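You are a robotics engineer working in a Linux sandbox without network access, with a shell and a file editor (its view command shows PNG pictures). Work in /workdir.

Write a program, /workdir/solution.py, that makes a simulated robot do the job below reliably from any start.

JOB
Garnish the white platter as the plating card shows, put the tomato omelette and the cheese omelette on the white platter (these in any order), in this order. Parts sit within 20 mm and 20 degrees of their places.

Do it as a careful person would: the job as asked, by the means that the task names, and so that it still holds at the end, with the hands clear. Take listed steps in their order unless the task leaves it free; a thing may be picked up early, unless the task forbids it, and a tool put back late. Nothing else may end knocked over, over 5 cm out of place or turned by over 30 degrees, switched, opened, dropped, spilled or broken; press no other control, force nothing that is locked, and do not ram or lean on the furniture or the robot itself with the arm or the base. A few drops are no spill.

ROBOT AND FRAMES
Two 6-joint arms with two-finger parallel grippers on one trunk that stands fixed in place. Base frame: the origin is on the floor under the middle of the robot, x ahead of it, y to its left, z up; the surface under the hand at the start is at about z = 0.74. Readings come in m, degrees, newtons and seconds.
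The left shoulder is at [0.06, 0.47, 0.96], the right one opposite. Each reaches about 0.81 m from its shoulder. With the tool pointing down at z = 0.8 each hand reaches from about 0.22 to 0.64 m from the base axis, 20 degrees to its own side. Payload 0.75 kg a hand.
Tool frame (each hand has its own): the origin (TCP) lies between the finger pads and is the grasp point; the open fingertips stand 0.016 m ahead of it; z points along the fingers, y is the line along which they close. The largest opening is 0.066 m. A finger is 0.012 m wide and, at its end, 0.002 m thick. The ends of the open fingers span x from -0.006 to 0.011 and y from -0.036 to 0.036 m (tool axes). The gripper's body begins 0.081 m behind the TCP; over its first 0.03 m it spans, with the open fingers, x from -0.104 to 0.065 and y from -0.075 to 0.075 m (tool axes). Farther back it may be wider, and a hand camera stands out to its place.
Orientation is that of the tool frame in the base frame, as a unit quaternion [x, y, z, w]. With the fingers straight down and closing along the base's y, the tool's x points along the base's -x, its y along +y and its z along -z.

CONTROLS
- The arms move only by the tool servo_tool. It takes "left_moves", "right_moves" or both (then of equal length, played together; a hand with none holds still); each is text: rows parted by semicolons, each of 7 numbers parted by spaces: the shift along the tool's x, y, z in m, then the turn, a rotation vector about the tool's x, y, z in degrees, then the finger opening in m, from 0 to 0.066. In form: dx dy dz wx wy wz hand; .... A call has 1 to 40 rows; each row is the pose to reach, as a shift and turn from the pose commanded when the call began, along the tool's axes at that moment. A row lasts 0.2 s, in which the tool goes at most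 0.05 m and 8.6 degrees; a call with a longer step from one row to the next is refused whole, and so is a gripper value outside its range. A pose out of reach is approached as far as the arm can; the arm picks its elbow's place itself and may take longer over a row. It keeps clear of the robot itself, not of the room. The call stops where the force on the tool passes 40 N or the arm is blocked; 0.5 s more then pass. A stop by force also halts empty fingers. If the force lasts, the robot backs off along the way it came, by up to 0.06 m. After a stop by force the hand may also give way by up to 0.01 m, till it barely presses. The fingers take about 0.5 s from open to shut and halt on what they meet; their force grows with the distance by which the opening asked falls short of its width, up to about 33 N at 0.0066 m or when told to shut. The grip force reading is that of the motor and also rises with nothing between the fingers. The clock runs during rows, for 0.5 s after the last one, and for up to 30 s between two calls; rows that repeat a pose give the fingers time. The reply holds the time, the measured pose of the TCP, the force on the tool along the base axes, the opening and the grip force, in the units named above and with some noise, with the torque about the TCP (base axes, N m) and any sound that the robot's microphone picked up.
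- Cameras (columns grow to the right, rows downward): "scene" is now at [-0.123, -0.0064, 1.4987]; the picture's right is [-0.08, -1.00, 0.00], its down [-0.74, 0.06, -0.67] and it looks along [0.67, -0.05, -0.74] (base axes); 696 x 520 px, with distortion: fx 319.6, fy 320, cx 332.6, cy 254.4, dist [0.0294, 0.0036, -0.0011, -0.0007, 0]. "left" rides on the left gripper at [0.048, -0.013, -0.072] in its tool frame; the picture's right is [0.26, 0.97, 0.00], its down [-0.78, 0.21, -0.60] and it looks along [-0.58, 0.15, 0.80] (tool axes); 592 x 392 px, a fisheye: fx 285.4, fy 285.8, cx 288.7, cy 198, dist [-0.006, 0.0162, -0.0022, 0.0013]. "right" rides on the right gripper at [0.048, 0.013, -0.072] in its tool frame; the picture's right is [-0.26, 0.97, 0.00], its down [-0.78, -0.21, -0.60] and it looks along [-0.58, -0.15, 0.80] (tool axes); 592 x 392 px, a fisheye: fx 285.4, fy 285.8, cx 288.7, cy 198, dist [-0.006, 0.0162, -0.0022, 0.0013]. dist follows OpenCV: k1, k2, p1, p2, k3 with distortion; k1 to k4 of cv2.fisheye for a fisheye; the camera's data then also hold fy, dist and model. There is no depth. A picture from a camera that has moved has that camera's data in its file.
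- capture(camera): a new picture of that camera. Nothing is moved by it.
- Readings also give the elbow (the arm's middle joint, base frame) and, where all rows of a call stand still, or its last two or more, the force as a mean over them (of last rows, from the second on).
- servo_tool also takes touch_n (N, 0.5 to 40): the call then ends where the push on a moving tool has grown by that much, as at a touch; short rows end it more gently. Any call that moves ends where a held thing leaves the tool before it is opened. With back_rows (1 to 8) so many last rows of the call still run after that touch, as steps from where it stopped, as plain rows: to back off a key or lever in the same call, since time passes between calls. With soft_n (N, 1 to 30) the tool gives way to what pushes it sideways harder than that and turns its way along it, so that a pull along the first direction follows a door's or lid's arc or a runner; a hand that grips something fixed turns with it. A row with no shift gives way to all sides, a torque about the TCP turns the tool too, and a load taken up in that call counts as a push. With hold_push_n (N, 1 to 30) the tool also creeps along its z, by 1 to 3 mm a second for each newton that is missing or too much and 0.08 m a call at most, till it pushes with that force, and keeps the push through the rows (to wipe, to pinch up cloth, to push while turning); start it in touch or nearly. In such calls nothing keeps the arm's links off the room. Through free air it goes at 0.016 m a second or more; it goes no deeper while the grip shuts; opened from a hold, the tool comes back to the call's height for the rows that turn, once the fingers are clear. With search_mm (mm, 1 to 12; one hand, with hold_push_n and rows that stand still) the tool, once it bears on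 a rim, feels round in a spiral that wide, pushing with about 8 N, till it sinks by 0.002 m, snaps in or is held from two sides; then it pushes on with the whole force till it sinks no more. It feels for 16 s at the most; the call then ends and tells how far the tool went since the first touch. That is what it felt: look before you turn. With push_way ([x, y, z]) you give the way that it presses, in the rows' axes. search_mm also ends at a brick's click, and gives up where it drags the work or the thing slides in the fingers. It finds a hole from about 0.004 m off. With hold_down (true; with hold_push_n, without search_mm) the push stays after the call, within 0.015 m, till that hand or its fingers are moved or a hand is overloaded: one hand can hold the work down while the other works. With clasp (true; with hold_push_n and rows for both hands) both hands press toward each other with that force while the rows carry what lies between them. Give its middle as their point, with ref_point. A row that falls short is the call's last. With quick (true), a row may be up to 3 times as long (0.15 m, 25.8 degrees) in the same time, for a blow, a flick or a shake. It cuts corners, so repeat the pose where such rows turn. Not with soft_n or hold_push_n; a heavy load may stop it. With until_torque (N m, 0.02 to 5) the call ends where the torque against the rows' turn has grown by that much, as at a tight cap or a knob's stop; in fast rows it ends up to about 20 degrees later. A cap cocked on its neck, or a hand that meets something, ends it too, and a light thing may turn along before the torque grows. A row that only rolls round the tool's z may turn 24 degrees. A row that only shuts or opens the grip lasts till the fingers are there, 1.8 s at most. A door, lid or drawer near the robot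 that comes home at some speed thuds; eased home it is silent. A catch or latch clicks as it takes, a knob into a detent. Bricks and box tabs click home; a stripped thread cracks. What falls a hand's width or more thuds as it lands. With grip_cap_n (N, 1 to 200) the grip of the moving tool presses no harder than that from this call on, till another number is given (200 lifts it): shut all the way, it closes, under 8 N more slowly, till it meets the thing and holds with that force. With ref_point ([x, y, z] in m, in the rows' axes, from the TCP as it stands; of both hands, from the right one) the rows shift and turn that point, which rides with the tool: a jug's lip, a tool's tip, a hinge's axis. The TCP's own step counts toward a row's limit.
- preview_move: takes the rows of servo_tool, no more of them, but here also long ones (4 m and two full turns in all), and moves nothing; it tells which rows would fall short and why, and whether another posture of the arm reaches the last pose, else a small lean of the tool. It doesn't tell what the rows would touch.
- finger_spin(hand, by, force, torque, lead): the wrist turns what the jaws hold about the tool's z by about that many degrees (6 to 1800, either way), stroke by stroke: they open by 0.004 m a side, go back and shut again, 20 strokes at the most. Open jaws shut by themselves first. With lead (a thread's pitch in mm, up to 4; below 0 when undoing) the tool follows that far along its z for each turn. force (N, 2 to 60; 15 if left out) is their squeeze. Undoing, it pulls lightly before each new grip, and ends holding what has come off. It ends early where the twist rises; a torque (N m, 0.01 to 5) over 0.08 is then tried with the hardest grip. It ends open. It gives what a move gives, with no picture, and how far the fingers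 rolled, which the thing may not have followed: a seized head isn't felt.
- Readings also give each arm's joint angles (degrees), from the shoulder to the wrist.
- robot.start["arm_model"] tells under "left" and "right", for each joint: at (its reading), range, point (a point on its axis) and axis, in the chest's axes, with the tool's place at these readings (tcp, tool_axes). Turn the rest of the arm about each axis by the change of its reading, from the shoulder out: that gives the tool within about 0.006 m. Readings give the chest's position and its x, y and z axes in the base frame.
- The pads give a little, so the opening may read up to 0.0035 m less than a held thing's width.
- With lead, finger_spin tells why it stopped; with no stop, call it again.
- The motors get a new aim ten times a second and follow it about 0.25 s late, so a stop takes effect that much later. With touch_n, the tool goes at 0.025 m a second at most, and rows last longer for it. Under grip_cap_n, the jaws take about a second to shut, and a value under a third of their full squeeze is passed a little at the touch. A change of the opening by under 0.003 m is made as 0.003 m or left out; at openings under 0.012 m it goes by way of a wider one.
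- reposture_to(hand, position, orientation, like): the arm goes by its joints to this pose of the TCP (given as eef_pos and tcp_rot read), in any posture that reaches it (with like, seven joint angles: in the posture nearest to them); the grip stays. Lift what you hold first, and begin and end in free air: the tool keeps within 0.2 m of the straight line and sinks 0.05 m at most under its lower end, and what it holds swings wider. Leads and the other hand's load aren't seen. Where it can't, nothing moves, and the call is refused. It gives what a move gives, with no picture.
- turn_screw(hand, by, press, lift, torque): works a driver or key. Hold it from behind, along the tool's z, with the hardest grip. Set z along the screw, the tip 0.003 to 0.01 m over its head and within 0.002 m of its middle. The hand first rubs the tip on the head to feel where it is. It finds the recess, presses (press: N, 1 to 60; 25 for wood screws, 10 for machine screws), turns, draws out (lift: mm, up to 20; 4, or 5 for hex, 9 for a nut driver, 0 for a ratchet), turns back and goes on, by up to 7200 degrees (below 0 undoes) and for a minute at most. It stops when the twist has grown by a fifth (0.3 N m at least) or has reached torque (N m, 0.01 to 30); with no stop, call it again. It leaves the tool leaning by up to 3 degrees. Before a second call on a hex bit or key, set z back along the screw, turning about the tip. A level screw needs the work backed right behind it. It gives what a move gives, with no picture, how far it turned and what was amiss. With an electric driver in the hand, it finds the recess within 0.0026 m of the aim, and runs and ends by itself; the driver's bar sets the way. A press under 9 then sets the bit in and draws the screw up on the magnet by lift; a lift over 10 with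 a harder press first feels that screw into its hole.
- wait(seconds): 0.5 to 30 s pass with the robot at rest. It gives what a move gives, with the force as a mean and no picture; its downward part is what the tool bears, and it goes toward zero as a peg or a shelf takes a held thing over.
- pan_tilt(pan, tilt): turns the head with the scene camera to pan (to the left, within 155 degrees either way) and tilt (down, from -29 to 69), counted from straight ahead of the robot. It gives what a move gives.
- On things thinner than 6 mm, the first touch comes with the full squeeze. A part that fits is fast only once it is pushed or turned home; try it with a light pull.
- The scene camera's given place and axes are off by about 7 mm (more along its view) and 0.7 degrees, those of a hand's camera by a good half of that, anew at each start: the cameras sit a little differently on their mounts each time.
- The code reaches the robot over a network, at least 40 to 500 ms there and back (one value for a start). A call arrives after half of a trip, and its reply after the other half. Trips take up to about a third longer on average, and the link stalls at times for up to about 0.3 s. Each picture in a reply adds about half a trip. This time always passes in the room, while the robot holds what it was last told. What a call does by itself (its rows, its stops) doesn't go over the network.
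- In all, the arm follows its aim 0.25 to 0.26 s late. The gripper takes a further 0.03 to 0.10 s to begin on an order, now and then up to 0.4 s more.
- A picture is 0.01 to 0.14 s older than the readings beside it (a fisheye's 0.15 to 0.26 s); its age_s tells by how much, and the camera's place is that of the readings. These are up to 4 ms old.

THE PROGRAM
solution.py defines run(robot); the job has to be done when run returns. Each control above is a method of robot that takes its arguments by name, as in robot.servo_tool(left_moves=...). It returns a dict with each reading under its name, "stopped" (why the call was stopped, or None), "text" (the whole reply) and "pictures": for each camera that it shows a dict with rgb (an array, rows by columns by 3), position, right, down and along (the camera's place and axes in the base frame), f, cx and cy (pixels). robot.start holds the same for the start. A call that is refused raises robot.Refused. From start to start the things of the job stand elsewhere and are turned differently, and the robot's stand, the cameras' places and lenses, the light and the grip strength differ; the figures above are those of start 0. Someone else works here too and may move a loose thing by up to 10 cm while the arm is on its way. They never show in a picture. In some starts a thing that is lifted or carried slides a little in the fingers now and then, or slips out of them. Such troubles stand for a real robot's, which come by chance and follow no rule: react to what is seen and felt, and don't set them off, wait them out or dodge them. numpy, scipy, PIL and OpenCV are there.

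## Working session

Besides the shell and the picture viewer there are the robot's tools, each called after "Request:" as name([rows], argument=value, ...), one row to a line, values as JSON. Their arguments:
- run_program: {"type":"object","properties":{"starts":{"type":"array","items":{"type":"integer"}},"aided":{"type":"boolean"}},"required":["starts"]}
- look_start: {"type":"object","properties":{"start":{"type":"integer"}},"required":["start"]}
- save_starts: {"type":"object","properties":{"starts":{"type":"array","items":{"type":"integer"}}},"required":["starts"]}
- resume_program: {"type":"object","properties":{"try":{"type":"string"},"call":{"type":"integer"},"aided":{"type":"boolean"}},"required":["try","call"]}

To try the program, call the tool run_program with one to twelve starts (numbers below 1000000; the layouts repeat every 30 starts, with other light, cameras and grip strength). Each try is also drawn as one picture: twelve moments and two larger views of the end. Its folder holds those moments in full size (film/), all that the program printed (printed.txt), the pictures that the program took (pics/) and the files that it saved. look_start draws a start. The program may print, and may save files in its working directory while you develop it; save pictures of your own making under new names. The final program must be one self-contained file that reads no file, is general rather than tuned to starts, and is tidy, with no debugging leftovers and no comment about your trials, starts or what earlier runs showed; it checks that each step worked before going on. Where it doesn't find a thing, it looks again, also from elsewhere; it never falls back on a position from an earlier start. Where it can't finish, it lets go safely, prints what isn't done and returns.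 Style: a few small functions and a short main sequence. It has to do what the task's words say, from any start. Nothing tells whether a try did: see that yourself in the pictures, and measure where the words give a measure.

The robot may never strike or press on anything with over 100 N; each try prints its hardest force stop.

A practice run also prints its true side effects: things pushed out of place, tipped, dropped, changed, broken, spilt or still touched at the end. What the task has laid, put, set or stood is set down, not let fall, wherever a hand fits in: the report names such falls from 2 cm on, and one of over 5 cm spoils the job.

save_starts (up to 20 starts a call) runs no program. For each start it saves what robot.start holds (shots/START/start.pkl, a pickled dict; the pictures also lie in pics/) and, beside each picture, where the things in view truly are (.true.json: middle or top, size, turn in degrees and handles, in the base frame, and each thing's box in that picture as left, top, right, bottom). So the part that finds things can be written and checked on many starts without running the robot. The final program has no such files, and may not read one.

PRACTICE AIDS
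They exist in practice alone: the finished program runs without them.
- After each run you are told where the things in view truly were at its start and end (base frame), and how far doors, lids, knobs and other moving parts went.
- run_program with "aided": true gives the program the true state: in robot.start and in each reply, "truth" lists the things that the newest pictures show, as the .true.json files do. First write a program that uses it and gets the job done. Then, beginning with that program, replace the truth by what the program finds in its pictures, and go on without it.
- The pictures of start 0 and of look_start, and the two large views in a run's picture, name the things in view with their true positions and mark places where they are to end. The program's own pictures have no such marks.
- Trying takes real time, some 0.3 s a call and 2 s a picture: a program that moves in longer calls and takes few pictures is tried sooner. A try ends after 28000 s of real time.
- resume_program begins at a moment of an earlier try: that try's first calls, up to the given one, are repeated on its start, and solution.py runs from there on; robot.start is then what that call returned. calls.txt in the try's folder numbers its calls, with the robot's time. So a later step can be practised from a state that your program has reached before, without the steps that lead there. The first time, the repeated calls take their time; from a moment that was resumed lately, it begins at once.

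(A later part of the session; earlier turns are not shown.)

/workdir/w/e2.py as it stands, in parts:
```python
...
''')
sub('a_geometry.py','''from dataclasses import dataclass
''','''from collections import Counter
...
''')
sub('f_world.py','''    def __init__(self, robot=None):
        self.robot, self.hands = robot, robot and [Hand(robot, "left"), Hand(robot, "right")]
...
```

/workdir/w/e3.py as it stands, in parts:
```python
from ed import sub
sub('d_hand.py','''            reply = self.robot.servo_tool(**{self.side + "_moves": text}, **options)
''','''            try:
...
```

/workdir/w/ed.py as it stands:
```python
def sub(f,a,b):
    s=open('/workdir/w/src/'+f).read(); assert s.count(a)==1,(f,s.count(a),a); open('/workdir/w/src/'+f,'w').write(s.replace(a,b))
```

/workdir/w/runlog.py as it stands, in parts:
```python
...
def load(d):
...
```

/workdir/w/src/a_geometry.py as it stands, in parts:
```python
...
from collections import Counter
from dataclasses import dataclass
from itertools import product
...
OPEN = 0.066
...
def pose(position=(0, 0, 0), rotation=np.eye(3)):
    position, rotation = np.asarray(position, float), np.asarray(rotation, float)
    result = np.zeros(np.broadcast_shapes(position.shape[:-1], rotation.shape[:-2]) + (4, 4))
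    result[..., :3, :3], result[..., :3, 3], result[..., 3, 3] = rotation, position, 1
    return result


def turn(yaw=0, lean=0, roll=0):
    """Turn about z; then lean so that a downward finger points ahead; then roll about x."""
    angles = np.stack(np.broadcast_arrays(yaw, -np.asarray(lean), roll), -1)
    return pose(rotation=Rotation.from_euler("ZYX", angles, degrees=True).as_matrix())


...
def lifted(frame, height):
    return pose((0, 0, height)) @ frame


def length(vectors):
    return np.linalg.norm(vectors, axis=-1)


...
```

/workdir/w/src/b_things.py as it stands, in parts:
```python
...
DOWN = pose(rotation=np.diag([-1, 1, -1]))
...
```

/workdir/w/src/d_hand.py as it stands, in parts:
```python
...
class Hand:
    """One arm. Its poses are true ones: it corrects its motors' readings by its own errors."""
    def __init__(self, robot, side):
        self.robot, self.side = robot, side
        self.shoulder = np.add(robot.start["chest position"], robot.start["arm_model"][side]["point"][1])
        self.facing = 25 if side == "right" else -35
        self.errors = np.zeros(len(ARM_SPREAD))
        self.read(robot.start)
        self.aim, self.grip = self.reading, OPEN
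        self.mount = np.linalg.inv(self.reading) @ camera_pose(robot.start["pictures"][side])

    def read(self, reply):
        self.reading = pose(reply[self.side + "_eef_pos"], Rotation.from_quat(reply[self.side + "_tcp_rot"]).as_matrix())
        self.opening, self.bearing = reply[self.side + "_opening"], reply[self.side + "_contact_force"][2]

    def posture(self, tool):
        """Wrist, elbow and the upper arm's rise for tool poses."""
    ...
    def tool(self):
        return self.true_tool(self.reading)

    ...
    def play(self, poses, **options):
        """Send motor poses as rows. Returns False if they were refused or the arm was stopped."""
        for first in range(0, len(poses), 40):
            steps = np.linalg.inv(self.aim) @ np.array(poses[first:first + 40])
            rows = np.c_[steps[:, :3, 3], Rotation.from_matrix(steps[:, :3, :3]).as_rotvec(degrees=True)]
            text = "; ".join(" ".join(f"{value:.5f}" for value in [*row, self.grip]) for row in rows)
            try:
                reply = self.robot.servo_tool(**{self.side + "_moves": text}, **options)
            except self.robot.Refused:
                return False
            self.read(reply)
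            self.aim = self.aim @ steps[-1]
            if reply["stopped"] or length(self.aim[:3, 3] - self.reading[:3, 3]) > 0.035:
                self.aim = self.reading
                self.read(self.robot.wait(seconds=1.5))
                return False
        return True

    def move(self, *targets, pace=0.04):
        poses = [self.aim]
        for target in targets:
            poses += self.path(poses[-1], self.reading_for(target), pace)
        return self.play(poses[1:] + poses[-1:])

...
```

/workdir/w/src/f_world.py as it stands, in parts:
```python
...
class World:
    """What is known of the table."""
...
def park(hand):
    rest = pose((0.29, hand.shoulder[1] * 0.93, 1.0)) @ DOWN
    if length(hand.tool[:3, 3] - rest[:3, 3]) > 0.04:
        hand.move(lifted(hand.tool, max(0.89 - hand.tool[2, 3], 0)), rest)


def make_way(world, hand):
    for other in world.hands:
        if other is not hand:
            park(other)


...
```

```bash
cd /workdir/w; python - <<'E'
from ed import sub
sub('d_hand.py','''            if reply["stopped"] or length(self.aim[:3, 3] - self.reading[:3, 3]) > 0.035:
                self.aim = self.reading
''','''            if reply["stopped"] or "out of reach" in reply["text"]:
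                self.aim, self.astray = self.reading, not reply["stopped"]
''')
sub('d_hand.py','''        """Send motor poses as rows. Returns False if they were refused or the arm was stopped."""''','''        """Send motor poses as rows. Returns False if they were refused, or the arm was stopped or fell short."""''')
sub('d_hand.py','''        self.aim, self.grip = self.reading, OPEN
''','''        self.aim, self.grip, self.astray = self.reading, OPEN, False
''')
sub('d_hand.py','''reply[self.side + "_contact_force"][2]
''','''reply[self.side + "_contact_force"][2]
        self.joints = reply[self.side + "_joint angles"]
''')
sub('d_hand.py','''    def move(self, *targets, pace=0.04):''','''    def realign(self):
        """Command the aim outright: after rows that fell short, the robot's own aim is only roughly known."""
        position, orientation = self.aim[:3, 3].tolist(), Rotation.from_matrix(self.aim[:3, :3]).as_quat().tolist()
        with suppress(self.robot.Refused):
            self.read(self.robot.reposture_to(hand=self.side, position=position, orientation=orientation, like=self.joints))
            self.astray = False

    def move(self, *targets, pace=0.04):''')
sub('a_geometry.py','''from dataclasses''','''from contextlib import suppress
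from dataclasses''')
sub('f_world.py','''    if length(hand.tool[:3, 3] - rest[:3, 3]) > 0.04:
        hand.move(lifted(hand.tool, max(0.89 - hand.tool[2, 3], 0)), rest)
''','''    if length(hand.tool[:3, 3] - rest[:3, 3]) > 0.04:
        if hand.move(lifted(hand.tool, max(0.89 - hand.tool[2, 3], 0)), rest) and hand.astray:
            hand.realign()
''')
E
cat > x6_tail.py <<'E'
def _run(robot):
    world=World(robot); h=world.hands[1]; make_way(world,None)
    def tour(tag):
        out=[]
        for p,y in(((.45,-.1,.95),40),((.5,-.5,.95),-20),((.3,-.3,.92),0)):
            h.move(pose(p)@turn(y)@DOWN); d=np.linalg.inv(h.aim)@h.reading
            out.append('%s %.1f'%(((h.reading-h.aim)[:3,3]*1000).round(),np.degrees(Rotation.from_matrix(d[:3,:3]).magnitude())))
        print(tag,h.astray,*out)
    tour('before')
    Hand.drawn_in=lambda s,t:t
    print(h.move(pose((.72,-.55,.92))@turn(20,10)@DOWN),h.reading[:3,3])
    tour('after'); park(h); print(REC.log[-1][0],REC.log[-1][2]['text'][-200:]); tour('realigned')
E
./build.sh dev_tail.py x6_tail.py
```

```text
(no output)
```

Request:
run_program(starts=[300,120])

```text
start 300: the program ran to its end; ended at 44 s after 15 calls; force stops 0; side effects: none; picture: runs/031_start300/film.png
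truly, at the start (base frame, m): white platter middle [0.511, -0.075, 0.748], turned -88.0 degrees; tomato slice middle [0.403, -0.294, 0.758], turned 80.0 degrees; tomato slice middle [0.436, -0.54, 0.746], turned 120.0 degrees; tomato slice middle [0.507, -0.385, 0.758], turned 140.0 degrees; tomato slice middle [0.503, -0.307, 0.758], turned -70.0 degrees; grilled mushroom middle [0.498, -0.454, 0.762], turned 28.0 degrees; grilled mushroom middle [0.672, -0.418, 0.762], turned 164.0 degrees; grilled mushroom middle [0.64, -0.492, 0.755], turned -148.0 degrees; toast triangle middle [0.593, -0.321, 0.759], turned -100.0 degrees; toast triangle middle [0.418, -0.39, 0.759], turned -161.0 degrees; blue relish pot middle [0.715, -0.513, 0.753], turned 85.0 degrees; parsley tuft middle [0.775, -0.395, 0.751], turned -32.0 degrees; tomato omelette middle [0.555, 0.297, 0.787]; white platter top [0.511, -0.075, 0.746], turned -88.0 degrees; cheese omelette middle [0.555, 0.193, 0.788]; green garnish board middle [0.555, -0.375, 0.746], turned -90.0 degrees
truly, at the end (base frame, m): white platter middle [0.511, -0.075, 0.748], turned -88.0 degrees; tomato slice middle [0.403, -0.294, 0.758], turned 80.0 degrees; tomato slice middle [0.436, -0.54, 0.746], turned 120.0 degrees; tomato slice middle [0.507, -0.385, 0.758], turned 140.0 degrees; tomato slice middle [0.503, -0.307, 0.758], turned -70.0 degrees; grilled mushroom middle [0.498, -0.454, 0.762], turned 28.0 degrees; grilled mushroom middle [0.672, -0.418, 0.762], turned 164.0 degrees; grilled mushroom middle [0.64, -0.492, 0.755], turned -148.0 degrees; toast triangle middle [0.593, -0.321, 0.759], turned -100.0 degrees; toast triangle middle [0.418, -0.39, 0.759], turned -161.0 degrees; blue relish pot middle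 [0.715, -0.513, 0.753], turned 85.0 degrees; parsley tuft middle [0.775, -0.395, 0.751], turned -32.0 degrees; tomato omelette middle [0.555, 0.297, 0.787]; white platter top [0.511, -0.075, 0.746], turned -88.0 degrees; cheese omelette middle [0.555, 0.193, 0.788]; green garnish board middle [0.555, -0.375, 0.746], turned -90.0 degrees
before False [-1. -0. -0.] 0.7 [-3.  1.  2.] 0.6 [ 2. -2. -3.] 0.4
False [ 0.6713 -0.52    0.9179]
after True [ 1. -9. -5.] 1.1 [ 1. -5.  1.] 1.1 [ 5. -6. -3.] 1.3
reposture_to 22.6, 0.0, 125.1, 0.0, 78.3, 7.8]
right_elbow: [0.0, -0.478, 1.26]
chest position: [-0.0, -0.0001, 0.9601]
chest axes: [[1.0, 0.0, 0.0], [0.0, 1.0, 0.0], [0.0, 0.0, 1.0]]
head pan, tilt: [-10.2, 58.2]
realigned False [-1. -1. -5.] 1.0 [-6. -0. -8.] 1.5 [-4. -3. -7.] 1.4
calls 15 {'survey': 0, 'pick_up': 0, 'put_down': 0} 15s 91 MB

start 120: the program ran to its end; ended at 44 s after 15 calls; force stops 0; side effects: none; picture: runs/031_start120/film.png
truly, at the start (base frame, m): white platter middle [0.511, -0.075, 0.748], turned -88.0 degrees; tomato slice middle [0.403, -0.294, 0.758], turned 80.0 degrees; tomato slice middle [0.435, -0.541, 0.746], turned 120.0 degrees; tomato slice middle [0.507, -0.385, 0.758], turned 140.0 degrees; tomato slice middle [0.503, -0.307, 0.758], turned -70.0 degrees; grilled mushroom middle [0.498, -0.454, 0.762], turned 28.0 degrees; grilled mushroom middle [0.672, -0.418, 0.762], turned 164.0 degrees; grilled mushroom middle [0.64, -0.493, 0.755], turned -148.0 degrees; toast triangle middle [0.592, -0.321, 0.759], turned -100.0 degrees; toast triangle middle [0.418, -0.39, 0.759], turned -161.0 degrees; blue relish pot middle [0.715, -0.513, 0.753], turned 85.0 degrees; parsley tuft middle [0.775, -0.396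, 0.751], turned -32.0 degrees; tomato omelette middle [0.555, 0.296, 0.787]; white platter top [0.511, -0.075, 0.746], turned -88.0 degrees; cheese omelette middle [0.555, 0.193, 0.788]; green garnish board middle [0.555, -0.375, 0.746], turned -90.0 degrees
truly, at the end (base frame, m): white platter middle [0.511, -0.075, 0.748], turned -88.0 degrees; tomato slice middle [0.403, -0.294, 0.758], turned 80.0 degrees; tomato slice middle [0.435, -0.541, 0.746], turned 120.0 degrees; tomato slice middle [0.507, -0.385, 0.758], turned 140.0 degrees; tomato slice middle [0.503, -0.307, 0.758], turned -70.0 degrees; grilled mushroom middle [0.498, -0.454, 0.762], turned 28.0 degrees; grilled mushroom middle [0.672, -0.418, 0.762], turned 164.0 degrees; grilled mushroom middle [0.64, -0.493, 0.755], turned -148.0 degrees; toast triangle middle [0.592, -0.321, 0.759], turned -100.0 degrees; toast triangle middle [0.418, -0.39, 0.759], turned -161.0 degrees; blue relish pot middle [0.715, -0.513, 0.753], turned 85.0 degrees; parsley tuft middle [0.775, -0.396, 0.751], turned -32.0 degrees; tomato omelette middle [0.555, 0.296, 0.787]; white platter top [0.511, -0.075, 0.746], turned -88.0 degrees; cheese omelette middle [0.555, 0.193, 0.788]; stoneware mixing bowl middle [0.52, 0.65, 0.945], turned 90.0 degrees
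before False [-1. -2. -0.] 0.5 [-3.  1.  0.] 0.5 [ 2.  1. -1.] 0.7
False [ 0.6693 -0.5208  0.9188]
after True [ 0. -1. -1.] 0.7 [-2.  1. -2.] 0.6 [ 2.  1. -3.] 0.8
reposture_to 2, -22.2, 0.0, 124.4, 0.1, 78.5, 8.0]
right_elbow: [0.002, -0.478, 1.26]
chest position: [-0.0, 0.0, 0.96]
chest axes: [[1.0, 0.0, 0.0], [0.0, 1.0, 0.0], [0.0, 0.0, 1.0]]
head pan, tilt: [-19.4, 47.6]
realigned False [-1. -4. -7.] 1.3 [-5. -1. -8.] 1.2 [-3. -3. -6.] 1.4
calls 15 {'survey': 0, 'pick_up': 0, 'put_down': 0} 17s 91 MB
```

```bash
cd /workdir/w; python - <<'E'
import pickle
st,log,notes=pickle.load(open('/workdir/runs/031_start300/log.pkl','rb'))
for n,kw,r in log:
    if n=='reposture_to' or 'out of reach' in r['text'] or n=='wait': print(n,kw if n=='reposture_to' else '',r['time_s'],r['right_eef_pos'],r['right_tcp_rot'],r['stopped'],[l for l in r['text'].split('\n') if not l.startswith(('left_','right_','chest','head','time'))])
E
```

```text
servo_tool  18.8 [0.6702, -0.5201, 0.9153] [-0.152, 0.985, 0.018, 0.073] None ['right hand out of reach, approached as far as the arm can: row 13 (row 13: the arm is stretched; short by 0.034 m and 2.0 degrees)', "right joints allow a turn about the tool's z of: [190.0, -150.0]"]
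wait  21.0 [0.6713, -0.52, 0.9179] [-0.153, 0.985, 0.017, 0.077] None []
reposture_to {'hand': 'right', 'position': [0.29, -0.437193, 1.0], 'orientation': [-7.111530276587778e-98, 1.0, 0.0, 0.0], 'like': [6.6, -22.6, 0.0, 125.2, -0.5, 77.2, 6.7]} 34.2 [0.2879, -0.4385, 0.9953] [0.0, 1.0, -0.001, -0.006] None []
```

```bash
cd /workdir/w && grep -n "realign\|astray\|joints\|suppress" src/*.py && cat build.sh && diff -r src src_v29
```

```text
src/a_geometry.py:8:from contextlib import suppress
src/d_hand.py:19:        self.aim, self.grip, self.astray = self.reading, OPEN, False
src/d_hand.py:25:        self.joints = reply[self.side + "_joint angles"]
src/d_hand.py:113:                self.aim, self.astray = self.reading, not reply["stopped"]
src/d_hand.py:118:    def realign(self):
src/d_hand.py:121:        with suppress(self.robot.Refused):
src/d_hand.py:122:            self.read(self.robot.reposture_to(hand=self.side, position=position, orientation=orientation, like=self.joints))
src/d_hand.py:123:            self.astray = False
src/d_hand.py:132:        """Go to a nearby pose and shift the aim until the soft joints have got there, but lean on nothing."""
src/f_world.py:88:        if hand.move(lifted(hand.tool, max(0.89 - hand.tool[2, 3], 0)), rest) and hand.astray:
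src/f_world.py:89:            hand.realign()
#!/bin/bash
# build.sh [extra files...] -> core.py (importable) and ../solution.py
cd /workdir/w; cat src/*.py > core.py; cat core.py "$@" > ../solution.py
diff -r src/a_geometry.py src_v29/a_geometry.py
3,4d2
< A survey with the head and hand cameras calibrates the arms and finds all parts by their outlines. Each part
< is then inspected closely, moved with a planned, gentle grip, and checked; any surprise leads to a new survey.
8d5
< from contextlib import suppress
diff -r src/b_things.py src_v29/b_things.py
36,37c36
<         facing = [face for face in self.faces if (eye[2] - face[0, 2]) * np.sign(face[0, 2]) > 0.02]
<         rims = [along(silhouette(face, eye), 48) for face in facing]
---
>         rims = [along(silhouette(face, eye), 48) for face in self.faces if (eye[2] - face[0, 2]) * np.sign(face[0, 2]) > 0.02]
81d79
< 
diff -r src/d_hand.py src_v29/d_hand.py
19c19
<         self.aim, self.grip, self.astray = self.reading, OPEN, False
---
>         self.aim, self.grip = self.reading, OPEN
25d24
<         self.joints = reply[self.side + "_joint angles"]
41,42c40
<         bend = angle_between(forearm, tool[..., :3, 2])
<         roll = angle_between(hinge, np.cross([0, 0, 1], wrist - self.shoulder))
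---
>         bend, roll = angle_between(forearm, tool[..., :3, 2]), angle_between(hinge, np.cross([0, 0, 1], wrist - self.shoulder))
44,45c42
<         spin = np.degrees(np.arctan2((hinge * tool[..., :3, 0]).sum(-1), (hinge * tool[..., :3, 1]).sum(-1)))
<         spin = wrap(spin + twist) - twist
---
>         spin = wrap(np.degrees(np.arctan2((hinge * tool[..., :3, 0]).sum(-1), (hinge * tool[..., :3, 1]).sum(-1))) + twist) - twist
47,48c44
<         arm_free = (0.18 < span) & (span < 0.6) & (rise > 9.5)
<         return arm_free & (20 < bend) & (bend < 118) & (roll < 70) & (abs(spin) < 155) & (abs(twist) < 135)
---
>         return (0.18 < span) & (span < 0.6) & (rise > 9.5) & (20 < bend) & (bend < 118) & (roll < 70) & (abs(spin) < 155) & (abs(twist) < 135)
51d46
<         """Where the tool really is when the motors read this pose."""
101c96
<         """Send motor poses as rows. Returns False if they were refused, or the arm was stopped or fell short."""
---
>         """Send motor poses as rows. Returns False if they were refused or the arm was stopped."""
112,113c107,108
<             if reply["stopped"] or "out of reach" in reply["text"]:
<                 self.aim, self.astray = self.reading, not reply["stopped"]
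---
>             if reply["stopped"] or length(self.aim[:3, 3] - self.reading[:3, 3]) > 0.035:
>                 self.aim = self.reading
117,123d111
< 
<     def realign(self):
<         """Command the aim outright: after rows that fell short, the robot's own aim is only roughly known."""
<         position, orientation = self.aim[:3, 3].tolist(), Rotation.from_matrix(self.aim[:3, :3]).as_quat().tolist()
<         with suppress(self.robot.Refused):
<             self.read(self.robot.reposture_to(hand=self.side, position=position, orientation=orientation, like=self.joints))
<             self.astray = False
diff -r src/f_world.py src_v29/f_world.py
88,89c88
<         if hand.move(lifted(hand.tool, max(0.89 - hand.tool[2, 3], 0)), rest) and hand.astray:
<             hand.realign()
---
>         hand.move(lifted(hand.tool, max(0.89 - hand.tool[2, 3], 0)), rest)
123c122
<     cost = np.where(free & hand.reaches(poses), abs(options - [0, lean, 0]) @ [0.5, 1, 800], np.inf)
---
>     cost = abs(options[:, 0]) / 2 + abs(options[:, 1] - lean) + 800 * options[:, 2] + np.where(free & hand.reaches(poses), 0, np.inf)
161,167c160,163
<         places, errors = values[6:18].reshape(4, 3), dict(zip(hands, values[18:].reshape(2, -1)))
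<         found = landmark_sights(overview, overview.given @ nudge(values[:6]), places)
<         for view in views:
<             found += landmark_sights(view, view.hand.true_camera(view.given, errors[view.hand]), places)
<         for hand in hands:
<             found += finger_sights(hand.fingers, hand.mount @ nudge(errors[hand][:6]))
<         return found
---
>         errors = dict(zip(hands, values[18:].reshape(2, -1)))
>         cameras = [overview.given @ nudge(values[:6])] + [view.hand.true_camera(view.given, errors[view.hand]) for view in views]
>         found = [landmark_sights(view, camera, values[6:18].reshape(4, 3)) for view, camera in zip([overview, *views], cameras)]
>         return sum(found + [finger_sights(hand.fingers, hand.mount @ nudge(errors[hand][:6])) for hand in hands], [])
169,170c165
<     start = np.r_[mean[:18], hands[0].errors, hands[1].errors]
<     values = align(sights, start, spread, (40, 30, 20, 14, 10, 6, 4, 3), mean)
---
>     values = align(sights, np.r_[mean[:18], hands[0].errors, hands[1].errors], spread, (40, 30, 20, 14, 10, 6, 4, 3), mean)
178d172
< 
diff -r src/g_find.py src_v29/g_find.py
17c17
<         wood = (ground == TABLE) & (abs(self.grid[..., :2] - [world.board[0, 3] + 0.07, -0.1]) < [0.25, 0.5]).all(-1)
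---
>         wood = (ground == TABLE) & (abs(self.grid[..., 0] - world.places[1, 0] - 0.07) < 0.25) & (abs(self.grid[..., 1] + 0.1) < 0.5)
25,26c25
<             cast = np.median((colour - first)[(weight > weight.max() / 5) & (ground < 0.8)], 0)
<             total += weight[..., None] * (colour - cast)
---
>             total += weight[..., None] * (colour - np.median((colour - first)[(weight > weight.max() / 5) & (ground < 0.8)], 0))
38d36
<         blank, corner = np.zeros((2 * size + 1,) * 2), np.full(2, -size * CELL)
40c38
<             masks = [paint(blank.copy(), apply(turn(yaw), piece), CELL, 1, corner) for piece in pieces]
---
>             masks = [paint(np.zeros((2 * size + 1,) * 2), apply(turn(yaw), piece), CELL, 1, np.full(2, -size * CELL)) for piece in pieces]
55,56c53
<             blue = self.likeness((-0.6, -0.1, -0.35))
<             score *= cv2.filter2D(blue, -1, np.pad(np.zeros((15, 15)), 6, constant_values=0.01))
---
>             score *= cv2.filter2D(self.likeness((-0.6, -0.1, -0.35)), -1, np.pad(np.zeros((15, 15)), 6, constant_values=0.01))
158,159c155,156
<         spread, reaches = [0.01, 0.01, 0.002 + rise / 4, tilt, tilt, 15], np.round(2 + scale * reaches)
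<         return max((fit_part(kind, start, views, spread, reaches) for start in starts), key=lambda part: part.score)
---
>         spread = [0.01, 0.01, 0.002 + rise / 4, tilt, tilt, 15]
>         return max((fit_part(kind, start, views, spread, np.round(2 + scale * reaches)) for start in starts), key=lambda part: part.score)
195d191
< 
diff -r src/h_plan.py src_v29/h_plan.py
29,30c29
<     shorts = (0, 4, 7) if thorough and kind.round else [0]  # millimetres short of the part's middle
<     options = product([0] if kind.round else (0, 180), skews, range(-128, 129, 4 if thorough else 8), depths, shorts)
---
>     options = product([0] if kind.round else (0, 180), skews, range(-128, 129, 4 if thorough else 8), depths, (0, 4, 7)[:1 + 2 * (thorough and kind.round)])
69,71c68,69
<     strain = (wrap(yaw - hand.facing) / 110) ** 2 + ((lean - 8) / 45) ** 2 + (roll / 25) ** 2
<     tightness = np.where(clearance[:, 0] > 0.002, np.interp(clearance[:, 1], (0, 0.015), (3, 0)), np.inf)
<     cost[usable] = costs.min(0) + strain + np.interp(span, (0.57, 0.6), (0, 1)) + tightness
---
>     strain = (wrap(yaw - hand.facing) / 110) ** 2 + ((lean - 8) / 45) ** 2 + (roll / 25) ** 2 + np.interp(span, (0.57, 0.6), (0, 1))
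>     cost[usable] = costs.min(0) + strain + np.where(clearance[:, 0] > 0.002, np.interp(clearance[:, 1], (0, 0.015), (3, 0)), np.inf)
86,87c84
<     cost = np.clip(overlap / 0.003, 0, 1) @ [4, 2, 0.3, 0] + length(shifts) / 0.006
<     cost[overlap[..., 0] > 0.002] = np.inf
---
>     cost = np.clip(overlap / 0.003, 0, 1) @ [4, 2, 0.3, 0] + length(shifts) / 0.006 + np.where(overlap[..., 0] > 0.002, np.inf, 0)
103,104c100
<     leans, rolls = ([0], tilts) if standing else (tilts, (-8, 0, 8))
<     spot, lean, roll = np.array(list(product(range(len(spots)), leans, rolls))).T
---
>     spot, lean, roll = np.array(list(product(range(len(spots)), [0] if standing else tilts, tilts if standing else (-8, 0, 8)))).T
112,113c108
<     return Transfer(total[best], hand, spots[spot[place[0]]], picks[pick], places[place],
<                     widths[held[best]], pick_opening[pick], place_opening[place])
---
>     return Transfer(total[best], hand, spots[spot[place[0]]], picks[pick], places[place], widths[held[best]], pick_opening[pick], place_opening[place])
128d122
<         tilts = (0, 16) if part.frame[2, 2] > 0.5 else (0, 16, 32, 44, 54, 66, 78)
130c124
<             first = best(part, on_platter(world, kind, -0.01, y, yaw), tilts)
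---
>             first = best(part, on_platter(world, kind, -0.01, y, yaw), (0, 16) if part.frame[2, 2] > 0.5 else (0, 16, 32, 44, 54, 66, 78))
135d128
< 
diff -r src/i_main.py src_v29/i_main.py
7,12c7,10
<     "left": [("iron", -0.03, 0, 0.19, 0, 0), ("iron", 0, 0, 0.16, -60, 10),
<              ("platter", 0, 0.03, 0.2, -30, 15), ("platter", -0.02, 0.03, 0.17, -95, 10),
<              ("platter", 0.02, 0.06, 0.12, -55, 35), ("platter", 0, 0.12, 0.15, 25, 0)],
<     "right": [("platter", 0.02, 0.03, 0.13, 55, 35), ("platter", 0, -0.06, 0.19, 15, -10),
<               ("board", 0.13, 0.17, 0.17, 35, 15), ("board", 0.25, -0.02, 0.17, 5, 20),
<               ("board", 0.17, -0.13, 0.17, -20, 10), ("board", 0.13, -0.02, 0.2, 0, 5),
---
>     "left": [("iron", -0.03, 0, 0.19, 0, 0), ("iron", 0, 0, 0.16, -60, 10), ("platter", 0, 0.03, 0.2, -30, 15),
>              ("platter", -0.02, 0.03, 0.17, -95, 10), ("platter", 0.02, 0.06, 0.12, -55, 35), ("platter", 0, 0.12, 0.15, 25, 0)],
>     "right": [("platter", 0.02, 0.03, 0.13, 55, 35), ("platter", 0, -0.06, 0.19, 15, -10), ("board", 0.13, 0.17, 0.17, 35, 15),
>               ("board", 0.25, -0.02, 0.17, 5, 20), ("board", 0.17, -0.13, 0.17, -20, 10), ("board", 0.13, -0.02, 0.2, 0, 5),
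50c48
<     hand = min(world.hands, key=lambda hand: length(part.centre - [hand.shoulder, hand.tool[:3, 3]]) @ [1, 0.3])
---
>     hand = min(world.hands, key=lambda hand: length(part.centre - hand.shoulder) + 0.3 * length(part.centre - hand.tool[:3, 3]))
64,66c62,63
<     last = views[-1]
<     shown = [other for other in neighbours if last.look_up(last.outline(other.kind, other.frame)[0])[1].mean() > 0.8]
<     return all(refit(other, [last]).score > 0.3 for other in shown)
---
>     shown = [other for other in neighbours if views[-1].look_up(views[-1].outline(other.kind, other.frame)[0])[1].mean() > 0.8]
>     return all(refit(other, views[-1:]).score > 0.3 for other in shown)
132,133c129
<         failures = sum(length(part.centre - spot) < 0.02 for spot in world.failed_spots)
<         return length(part.centre - goal) + 3.5 * taken + failures
---
>         return length(part.centre - goal) + 3.5 * taken + sum(length(part.centre - spot) < 0.02 for spot in world.failed_spots)
146,147c142
<             doubtful = part.kind is PARSLEY and setbacks < 3
<             if not (doubtful and upside_down(part, *close_views(world, part, [(0.05, 0, -20)]))):
---
>             if part.kind is not PARSLEY or setbacks > 2 or not upside_down(part, *close_views(world, part, [(0.05, 0, -20)])):
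```

```bash
cd /workdir/w && cat src/d_hand.py && sed -n 78,95p src/f_world.py
```

```text
# ---------------------------------------------------------------- arms

SQUEEZE = 4  # newtons: too little to dent soft food
UPPER_ARM, FOREARM, WRIST = 0.3059, 0.3, 0.2
# Expected errors: camera mount (shift, turn), six joint zeros, sag of shoulder and elbow (degrees per metre).
ARM_SPREAD = np.array([0.003] * 3 + [0.4] * 3 + [1, 1.5, 1.5, 3, 3, 3] + [2, 2])


class Hand:
    """One arm. Its poses are true ones: it corrects its motors' readings by its own errors."""

    def __init__(self, robot, side):
        self.robot, self.side = robot, side
        self.shoulder = np.add(robot.start["chest position"], robot.start["arm_model"][side]["point"][1])
        self.facing = 25 if side == "right" else -35
        self.errors = np.zeros(len(ARM_SPREAD))
        self.read(robot.start)
        self.aim, self.grip, self.astray = self.reading, OPEN, False
        self.mount = np.linalg.inv(self.reading) @ camera_pose(robot.start["pictures"][side])

    def read(self, reply):
        self.reading = pose(reply[self.side + "_eef_pos"], Rotation.from_quat(reply[self.side + "_tcp_rot"]).as_matrix())
        self.opening, self.bearing = reply[self.side + "_opening"], reply[self.side + "_contact_force"][2]
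        self.joints = reply[self.side + "_joint angles"]

    def posture(self, tool):
        """Wrist, elbow and the upper arm's rise for tool poses."""
        wrist = tool[..., :3, 3] - WRIST * tool[..., :3, 2]
        span = wrist - self.shoulder
        cosine = (UPPER_ARM ** 2 + length(span) ** 2 - FOREARM ** 2) / (2 * UPPER_ARM * length(span))
        rise = (np.arcsin(unit(span)[..., 2]) + np.arccos(np.clip(cosine, -1, 1)))[..., None]
        elbow = self.shoulder + UPPER_ARM * (unit(span * [1, 1, 0]) * np.cos(rise) + np.sin(rise) * [0, 0, 1])
        return wrist, elbow, np.degrees(rise[..., 0])

    def reaches(self, tool):
        """Whether tool poses leave each joint some room, with the wrist bent well away from straight."""
        wrist, elbow, rise = self.posture(tool)
        span, forearm = length(wrist - self.shoulder), unit(wrist - elbow)
        hinge = unit(np.cross(forearm, tool[..., :3, 2]))
        bend = angle_between(forearm, tool[..., :3, 2])
        roll = angle_between(hinge, np.cross([0, 0, 1], wrist - self.shoulder))
        twist = wrap(angles_of(tool @ DOWN)[..., 0] - self.facing)
        spin = np.degrees(np.arctan2((hinge * tool[..., :3, 0]).sum(-1), (hinge * tool[..., :3, 1]).sum(-1)))
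        spin = wrap(spin + twist) - twist
        rise = rise + self.errors[7] + self.errors[12] * (span - 0.33)
        arm_free = (0.18 < span) & (span < 0.6) & (rise > 9.5)
        return arm_free & (20 < bend) & (bend < 118) & (roll < 70) & (abs(spin) < 155) & (abs(twist) < 135)

    def true_tool(self, reading, errors=None):
        """Where the tool really is when the motors read this pose."""
        errors = self.errors if errors is None else errors
        wrist, elbow, _ = self.posture(reading)
        hinge = unit(np.cross([0, 0, 1], wrist - self.shoulder))
        forearm, tool = unit(wrist - elbow), reading[:3, 2]
        points = [self.shoulder, self.shoulder, elbow, wrist, wrist, wrist]
        axes = [np.array([0, 0, 1]), hinge, hinge, forearm, unit(np.cross(forearm, tool)), tool]
        levers = (wrist + 0.08 * tool - np.array([self.shoulder, elbow])) @ np.cross(hinge, [0, 0, 1])
        angles = errors[6:12] + np.r_[0, errors[12:14] * (levers - [0.4, 0.25]), 0, 0, 0]
        for point, axis, angle in reversed(list(zip(points, axes, angles))):
            reading = nudge(np.r_[point, axis * angle]) @ pose(-point) @ reading
        return reading

    def true_camera(self, given, errors=None):
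        errors = self.errors if errors is None else errors
        return self.true_tool(given @ np.linalg.inv(self.mount), errors) @ self.mount @ nudge(errors[:6])

    def reading_for(self, tool):
        reading = tool
        for _ in range(4):
            reading = reading @ np.linalg.inv(self.true_tool(reading)) @ tool
        return reading

    @property
    def tool(self):
        return self.true_tool(self.reading)

    def drawn_in(self, tools):
        """Tool poses moved toward the shoulder where they would stretch the elbow straight."""
        span = self.posture(tools)[0] - self.shoulder
        excess = np.maximum(length(span) - np.interp(tools[:, 2, 3], (0.82, 0.9), (0.602, 0.592)), 0)
        return pose(-excess[:, None] * unit(span * [1, 1, 0])) @ tools

    def path(self, start, end, pace):
        """Poses from start to end, eased in and out; the wrist goes straight, so it stays within reach."""
        ends = np.array([start, end])
        angles = angles_of(ends @ DOWN)
        angles[:, 0] = wrap(angles[:, 0] - self.facing) + self.facing
        places = np.c_[self.posture(ends)[0][:, :2], ends[:, 2, 3]]
        need = max(length(places[1] - places[0]) / pace, length(angles[1] - angles[0]) / 7.5)
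        for count in range(int(need) + 2, 100):
            speeds = np.minimum(np.minimum(np.arange(1, count + 1), np.arange(count, 0, -1)), 2)
            share = np.r_[0, np.cumsum(speeds)][:, None] / speeds.sum()
            poses = turn(*(angles[0] + share * (angles[1] - angles[0])).T) @ DOWN
            poses[:, :3, 3] = places[0] + share * (places[1] - places[0]) + WRIST * poses[:, :3, 2] * [1, 1, 0]
            poses = self.drawn_in(poses)
            if length(np.diff(poses[:, :3, 3], axis=0)).max() < pace and np.diff(share, axis=0).max() * need <= 1:
                return list(poses[1:])

    def play(self, poses, **options):
        """Send motor poses as rows. Returns False if they were refused, or the arm was stopped or fell short."""
        for first in range(0, len(poses), 40):
            steps = np.linalg.inv(self.aim) @ np.array(poses[first:first + 40])
            rows = np.c_[steps[:, :3, 3], Rotation.from_matrix(steps[:, :3, :3]).as_rotvec(degrees=True)]
            text = "; ".join(" ".join(f"{value:.5f}" for value in [*row, self.grip]) for row in rows)
            try:
                reply = self.robot.servo_tool(**{self.side + "_moves": text}, **options)
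            except self.robot.Refused:
                return False
            self.read(reply)
            self.aim = self.aim @ steps[-1]
            if reply["stopped"] or "out of reach" in reply["text"]:
                self.aim, self.astray = self.reading, not reply["stopped"]
                self.read(self.robot.wait(seconds=1.5))
                return False
        return True

    def realign(self):
        """Command the aim outright: after rows that fell short, the robot's own aim is only roughly known."""
        position, orientation = self.aim[:3, 3].tolist(), Rotation.from_matrix(self.aim[:3, :3]).as_quat().tolist()
        with suppress(self.robot.Refused):
            self.read(self.robot.reposture_to(hand=self.side, position=position, orientation=orientation, like=self.joints))
            self.astray = False

    def move(self, *targets, pace=0.04):
        poses = [self.aim]
        for target in targets:
            poses += self.path(poses[-1], self.reading_for(target), pace)
        return self.play(poses[1:] + poses[-1:])

    def settle(self, target):
        """Go to a nearby pose and shift the aim until the soft joints have got there, but lean on nothing."""
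        wanted = self.reading_for(target)
        for gain in (1, 0.8, 0.6, 0.6):
            miss = wanted[:3, 3] - self.reading[:3, 3]
            if length(miss) < 0.0012:
                break
            lead = np.clip(self.aim[:3, 3] + gain * miss - wanted[:3, 3], -0.008, (0.008, 0.008, 0.016))
            aim = pose(lead) @ wanted
            if not self.play(self.path(self.aim, aim, 0.01) + [aim]):
                return False
            if self.bearing > 5.5:
                return self.play([lifted(self.aim, self.reading[2, 3] - self.aim[2, 3] - 0.001)] * 2)
        return True

        self.grip = opening
        self.play([self.aim] * 2, grip_cap_n=SQUEEZE)

    def look(self):
        return View(self.robot.capture(camera=self.side)["pictures"][self.side], self)

        spatula = [] if self.spatula is None else [(self.spatula, piece) for piece in SPATULA]
        return spatula + [(part.frame, part.kind.shape) for part in self.parts if part is not without]

    def slopes(self):
        return [(self.platter, platter_profile), (self.card, card_profile), (self.iron, iron_profile)]


def park(hand):
    rest = pose((0.29, hand.shoulder[1] * 0.93, 1.0)) @ DOWN
    if length(hand.tool[:3, 3] - rest[:3, 3]) > 0.04:
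        if hand.move(lifted(hand.tool, max(0.89 - hand.tool[2, 3], 0)), rest) and hand.astray:
            hand.realign()


def make_way(world, hand):
    for other in world.hands:
        if other is not hand:
            park(other)
```

```bash
cd /workdir/w && python - <<'E'
from ed import sub
sub('a_geometry.py', "from contextlib import suppress\n", "")
sub('d_hand.py', "self.aim, self.grip, self.astray = self.reading, OPEN, False", "self.aim, self.grip = self.reading, OPEN")
sub('d_hand.py', '''        self.joints = reply[self.side + "_joint angles"]\n''', "")
sub('d_hand.py', '''self.aim, self.astray = self.reading, not reply["stopped"]''', "self.aim = self.reading")
sub('d_hand.py', '''    def realign(self):
        """Command the aim outright: after rows that fell short, the robot's own aim is only roughly known."""
        position, orientation = self.aim[:3, 3].tolist(), Rotation.from_matrix(self.aim[:3, :3]).as_quat().tolist()
        with suppress(self.robot.Refused):
            self.read(self.robot.reposture_to(hand=self.side, position=position, orientation=orientation, like=self.joints))
            self.astray = False

''', "")
sub('f_world.py', '''        if hand.move(lifted(hand.tool, max(0.89 - hand.tool[2, 3], 0)), rest) and hand.astray:
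            hand.realign()
''', '''        hand.move(lifted(hand.tool, max(0.89 - hand.tool[2, 3], 0)), rest)
''')
E
grep -n "realign\|astray\|joints\|suppress" src/*.py; ./build.sh dev_tail.py; python -c "import core"; cat src/i_main.py; cat dev_tail.py | head -80
```

```text
src/d_hand.py:124:        """Go to a nearby pose and shift the aim until the soft joints have got there, but lean on nothing."""

# ---------------------------------------------------------------- the job

TUCKS = ((0.044, 0.008), (0.034, 0.013))  # openings and depths at which the fingers follow a well's wall under an omelette
# Views for a survey: the thing looked at, a point on it, and the hand's distance, yaw and lean.
STATIONS = {
    "left": [("iron", -0.03, 0, 0.19, 0, 0), ("iron", 0, 0, 0.16, -60, 10),
             ("platter", 0, 0.03, 0.2, -30, 15), ("platter", -0.02, 0.03, 0.17, -95, 10),
             ("platter", 0.02, 0.06, 0.12, -55, 35), ("platter", 0, 0.12, 0.15, 25, 0)],
    "right": [("platter", 0.02, 0.03, 0.13, 55, 35), ("platter", 0, -0.06, 0.19, 15, -10),
              ("board", 0.13, 0.17, 0.17, 35, 15), ("board", 0.25, -0.02, 0.17, 5, 20),
              ("board", 0.17, -0.13, 0.17, -20, 10), ("board", 0.13, -0.02, 0.2, 0, 5),
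              ("board", 0, -0.05, 0.19, 75, 0), ("board", 0.02, 0, 0.2, 0, 0), ("board", 0, 0.03, 0.19, -70, 0),
              ("board", -0.05, -0.13, 0.17, -20, 0), ("board", -0.11, 0, 0.2, 0, -5)]}


def look_round(world, swing):
    """Take pictures of the whole table, turned by swing, and fit the cameras and the landmarks to them."""
    make_way(world, None)
    world.robot.pan_tilt(pan=swing / 2 - 10, tilt=52)
    overview = View(world.robot.capture(camera="scene")["pictures"]["scene"])
    world.places, views = find_landmarks(overview), []
    for hand in world.hands:
        own = [look_at(hand, world, apply(getattr(world, name), [[x, y, 0]])[0], distance, yaw + swing, lean)
               for name, x, y, distance, yaw, lean in STATIONS[hand.side]]
        hand.fingers = View(dict(own[0].lens, rgb=np.max([view.lens["rgb"] for view in own], 0)))
        views += own
    calibrate(world, overview, views)
    return [overview] + views


def survey(world):
    """Find everything afresh, from other angles each time."""
    for tries_left in (2, 1, 0):
        world.surveys, world.touched = world.surveys + 1, False
        try:
            return find_parts(world, look_round(world, swing=(-12, 0, 12)[world.surveys % 3]))
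        except Trouble:
            if not tries_left:
                raise


def refit(part, views):
    """A part fitted anew close to where it is thought to be."""
    return fit_part(part.kind, part.frame, views, (0.003, 0.003, 0.001, 0.01, 0.01, 3), (12, 8, 5, 4))


def close_views(world, part, looks):
    """Views of a part by the nearest hand, each from a distance, yaw and lean."""
    hand = min(world.hands, key=lambda hand: length(part.centre - [hand.shoulder, hand.tool[:3, 3]]) @ [1, 0.3])
    bearing = np.degrees(np.arctan2(*(part.centre - hand.shoulder)[1::-1]))
    return [look_at(hand, world, part.centre, distance, bearing + yaw, lean) for distance, yaw, lean in looks]


def inspect(world, part, neighbours):
    """Look at a part closely. Returns whether it is still there, and the platter and neighbours too if they show."""
    views = close_views(world, part, [(0.085, -35, 20)] + [(0.07, 0, 35)] * (part.kind is MUSHROOM) + [(0.06, 35, 10)])
    seen = locate(part.kind, part.frame, views, Relief(world, without=part))
    if min(outline_score(part.kind, seen.frame, [view]) for view in views) < 0.45 or not platter_fits(world, views):
        return False
    part.frame, part.score = seen.frame, seen.score
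    if part.standing and sum(browning(part, view) for view in views) < 0:
        part.frame = part.frame @ turn(0, 180)
    last = views[-1]
    shown = [other for other in neighbours if last.look_up(last.outline(other.kind, other.frame)[0])[1].mean() > 0.8]
    return all(refit(other, [last]).score > 0.3 for other in shown)


def in_place(world, part, step):
    kind, shift = step[0], np.linalg.inv(on_platter(world, *step)) @ part.frame
    level = abs(shift[2, 2]) if kind is TOAST else shift[2, 2]
    facing = shift[1, 1] if kind is TOAST else 1
    near = length(shift[:2, 3]) < (0.03 if kind is OMELETTE else 0.014) and abs(shift[2, 3]) < 0.007
    return part.kind is kind and near and min(level, facing) > np.cos(np.radians(15))


def holds(hand, transfer):
    return hand.grip == 0 and transfer.width / 5 < hand.opening < transfer.width + 0.007


def pick_up(world, part, transfer):
    """Hover over the part, aim once more, go down and grip it. Returns whether the hand has lifted it."""
    hand, hover = transfer.hand, retreat(transfer.pick, 0.035)
    make_way(world, hand)
    hand.grip = transfer.pick_opening
    if not (travel(hand, Relief(world), hover) and hand.settle(hover)):
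        return False
    seen = refit(part, [hand.look()])
    target = seen.frame @ np.linalg.inv(part.frame) @ transfer.pick
    if seen.score < 0.4 or length(seen.centre - part.centre) > 0.007:
        return False
    if hand.settle(retreat(target, 0.007)) and hand.settle(target):
        for opening, depth in TUCKS * (part.kind is OMELETTE):
            hand.set_grip(opening)
            hand.settle(lifted(target, -depth))
        hand.set_grip(0)
    if not holds(hand, transfer):
        hand.set_grip(transfer.pick_opening)
    hand.move(hover, pace=0.012)
    return holds(hand, transfer)


def put_down(world, part, transfer):
    """Carry the part over, lower it until it rests, and let go."""
    hand, hover = transfer.hand, retreat(transfer.place, 0.025)
    held = np.linalg.inv(transfer.pick) @ part.frame
    for gap in (0.018, 0.04):
        if not holds(hand, transfer) or travel(hand, Relief(world, without=part), hover, apply(held, part.kind.shape), gap):
            break
    stops = [retreat(transfer.place, 0.007), lifted(transfer.place, -0.009 if part.kind is OMELETTE else -0.001)]
    upward, rest = (transfer.place @ held)[:3, 2], transfer.goal
    if part.kind in (MUSHROOM, PARSLEY) and upward[2] < 0.5:  # set down on its edge, it is rolled over toward its flat side
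        stops.append(pose(-0.012 * upward - [0, 0, 0.001]) @ transfer.place)
        rest = pose(-0.02 * upward * [1, 1, 0]) @ rest
    for stop in stops:
        if holds(hand, transfer):
            part.frame = rest
            hand.settle(stop)
    hand.set_grip(transfer.place_opening)
    hand.move(retreat(hand.tool, 0.05), pace=0.015)


def choose(world, step):
    """The nearest part that is free for a step and has given the least trouble; None while one of its kind is lost."""
    parts = [part for part in world.parts if part.kind is step[0]]
    if len(parts) < sum(other[0] is step[0] for other in PLATING):
        return None
    goal = on_platter(world, *step)[:3, 3]

    def drawback(part):
        taken = any(in_place(world, part, other) for other in PLATING if other is not step)
        failures = sum(length(part.centre - spot) < 0.02 for spot in world.failed_spots)
        return length(part.centre - goal) + 3.5 * taken + failures

    return min(parts, key=drawback)


def serve(world, step, setbacks):
    """Bring a part to its place on the platter and see that it lies there. Returns False after any surprise."""
    part = choose(world, step)
    for _ in range(5 if part else 0):
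        neighbours = [other for other in world.parts if not setbacks and length(other.centre - part.centre) < 0.15]
        if not inspect(world, part, neighbours):
            break
        if in_place(world, part, step):
            doubtful = part.kind is PARSLEY and setbacks < 3
            if not (doubtful and upside_down(part, *close_views(world, part, [(0.05, 0, -20)]))):
                return True
            part.frame = part.frame @ turn(0, 180)
        transfer, world.touched = plan(world, part, on_platter(world, *step)), True
        if not (np.isfinite(transfer.cost) and pick_up(world, part, transfer)):
            world.failed_spots.append(part.centre)
            break
        put_down(world, part, transfer)
    return False


def undone(world, steps):
    return [step for step in steps if not any(in_place(world, part, step) for part in world.parts)]


def work_through(world, steps):
    """Do the steps in order until a survey shows them all done. One that keeps failing waits for the later ones."""
    setbacks = Counter()
    while undone(world, steps) or world.touched:
        step = min(undone(world, steps), key=lambda step: setbacks[step] // 4, default=None)
        if not (step and serve(world, step, setbacks[step])):
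            setbacks[step] += 1
            if setbacks[step] > 7 or world.surveys > 25:
                raise Trouble("too many attempts have failed")
            survey(world)


def run(robot):
    world = World(robot)
    try:
        survey(world)
        work_through(world, GARNISH)
        work_through(world, PLATING)
    except Trouble as trouble:
        print("Stopped:", trouble)
    make_way(world, None)
    missing = [step[0].name for step in undone(world, PLATING)]
    print("Not in place: " + ", ".join(missing) if missing else "The platter is ready.")

# ---- dev recorder
import pickle as _pickle, traceback as _tb, time as _time
class _Rec:
    def __init__(s, robot): s._r=robot; s.start=robot.start; s.Refused=robot.Refused; s.log=[]
    def __getattr__(s, name):
        def call(**kw):
            try: r=getattr(s._r,name)(**kw)
            except s.Refused as e: _say("  STOPPED refused",e); raise
            c=dict(r); c['pictures']={k:{a:b for a,b in v.items() if a!='rgb'} for k,v in r.get('pictures',{}).items()}
            if r.get('stopped'): _say('  STOPPED',r['stopped'])
            s.log.append((name,kw,c)); return r
        return call
NOTES=[]; _LINES=[]; _W={}
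def _say(*a): _LINES.append('%4d '%len(REC.log)+' '.join(map(str,a)))
def _f(f): return '%s t%d y%d'%((f[:3,3]*1000).round().astype(int),np.degrees(np.arccos(np.clip(f[2,2],-1,1))),angles_of(f)[0])
def _state(w): return dict(places=w.places.copy(),scene=w.scene_errors.copy(),errors=[h.errors.copy() for h in w.hands],spatula=w.spatula,parts=[(p.kind.name,p.frame.copy(),p.score) for p in w.parts])
def _wrap(name,after):
    fn=globals()[name]
    def g(*a,**k):
        n0=len(REC.log); w=[x for x in a if isinstance(x,World)]; before=_state(w[0]) if w else None; part=[x for x in a if isinstance(x,Part)]; pi=w[0].parts.index(part[0]) if w and part and part[0] in w[0].parts else None
        r=fn(*a,**k); NOTES.append((name,n0,len(REC.log),before,_state(w[0]) if w else None,pi)); after(r,*a,**k); return r
    globals()[name]=g
_wrap('survey',lambda r,w:_say('SURVEY',len(w.parts),w.places[0].round(4),' '.join('%s%.2f'%(p.kind.name[:3],p.score) for p in w.parts),'undone',len(undone(w,PLATING))))
_wrap('inspect',lambda r,w,p,n:_say('inspect',p.kind.name,r,'%.2f'%p.score,_f(p.frame)))
_wrap('plan',lambda t,w,p,g,*a:_say('  plan'+' thorough'*len(a),'NONE' if not np.isfinite(t.cost) else '%s c%.1f pick %s %s o%d | place %s o%d goal %s'%(t.hand.side[0],t.cost,(t.pick[:3,3]*1000).round().astype(int),angles_of(t.pick@DOWN).round().astype(int),t.pick_opening*1000,angles_of(t.place@DOWN).round().astype(int),t.place_opening*1000,_f(t.goal))))
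_wrap('pick_up',lambda r,w,p,t:_say('  pick',r,'open %.1f width %.1f'%(t.hand.opening*1000,t.width*1000)))
_wrap('put_down',lambda r,w,p,t:_say('  put',length(p.centre-t.goal[:3,3])<.021))
World.scene_errors=np.zeros(6)
_cal=calibrate
def calibrate(w,o,v):
    try: _cal(w,o,v)
    except Trouble: _say('  STOPPED calibration',[int(platter_fits(w,[x])) for x in [o,*v]]); raise
    d=np.linalg.inv(o.given)@o.frame; w.scene_errors=np.r_[d[:3,3],Rotation.from_matrix(d[:3,:3]).as_rotvec(degrees=True)]
_settle=Hand.settle
def _s(h,t):
    n=len(REC.log); r=_settle(h,t); _say('      settle',len(REC.log)-n,((h.tool[:3,3]-t[:3,3])*1000).round(1),'lead',((h.aim[:3,3]-h.reading[:3,3])*1000).round(1),'o%.1f'%(h.opening*1000)); return r
Hand.settle=_s
_refit=refit
def refit(p,views):
    import sys; r=_refit(p,views)
    if sys._getframe(1).f_code.co_name=='pick_up': _say('    hover %.2f'%r.score,((r.centre-p.centre)*1000).round(1))
    elif r.score<.5: _say('    neighbour %s %.2f'%(p.kind.name,r.score),_f(p.frame))
    return r
_run=run
def run(robot):
    rec=_Rec(robot); globals()['REC']=rec; t=_time.time()
    try: _run(rec)
    except Exception: print(_tb.format_exc()[-1200:])
    finally:
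        st=dict(rec.start); _pickle.dump((st,rec.log,NOTES),open('log.pkl','wb')); open('trace.txt','w').write('\n'.join(_LINES)+'\n')
        print('calls',len(rec.log),{n:sum(x[0]==n for x in NOTES) for n in('survey','pick_up','put_down')},'%.0fs'%(_time.time()-t),__import__('resource').getrusage(0).ru_maxrss//1000,'MB')
```

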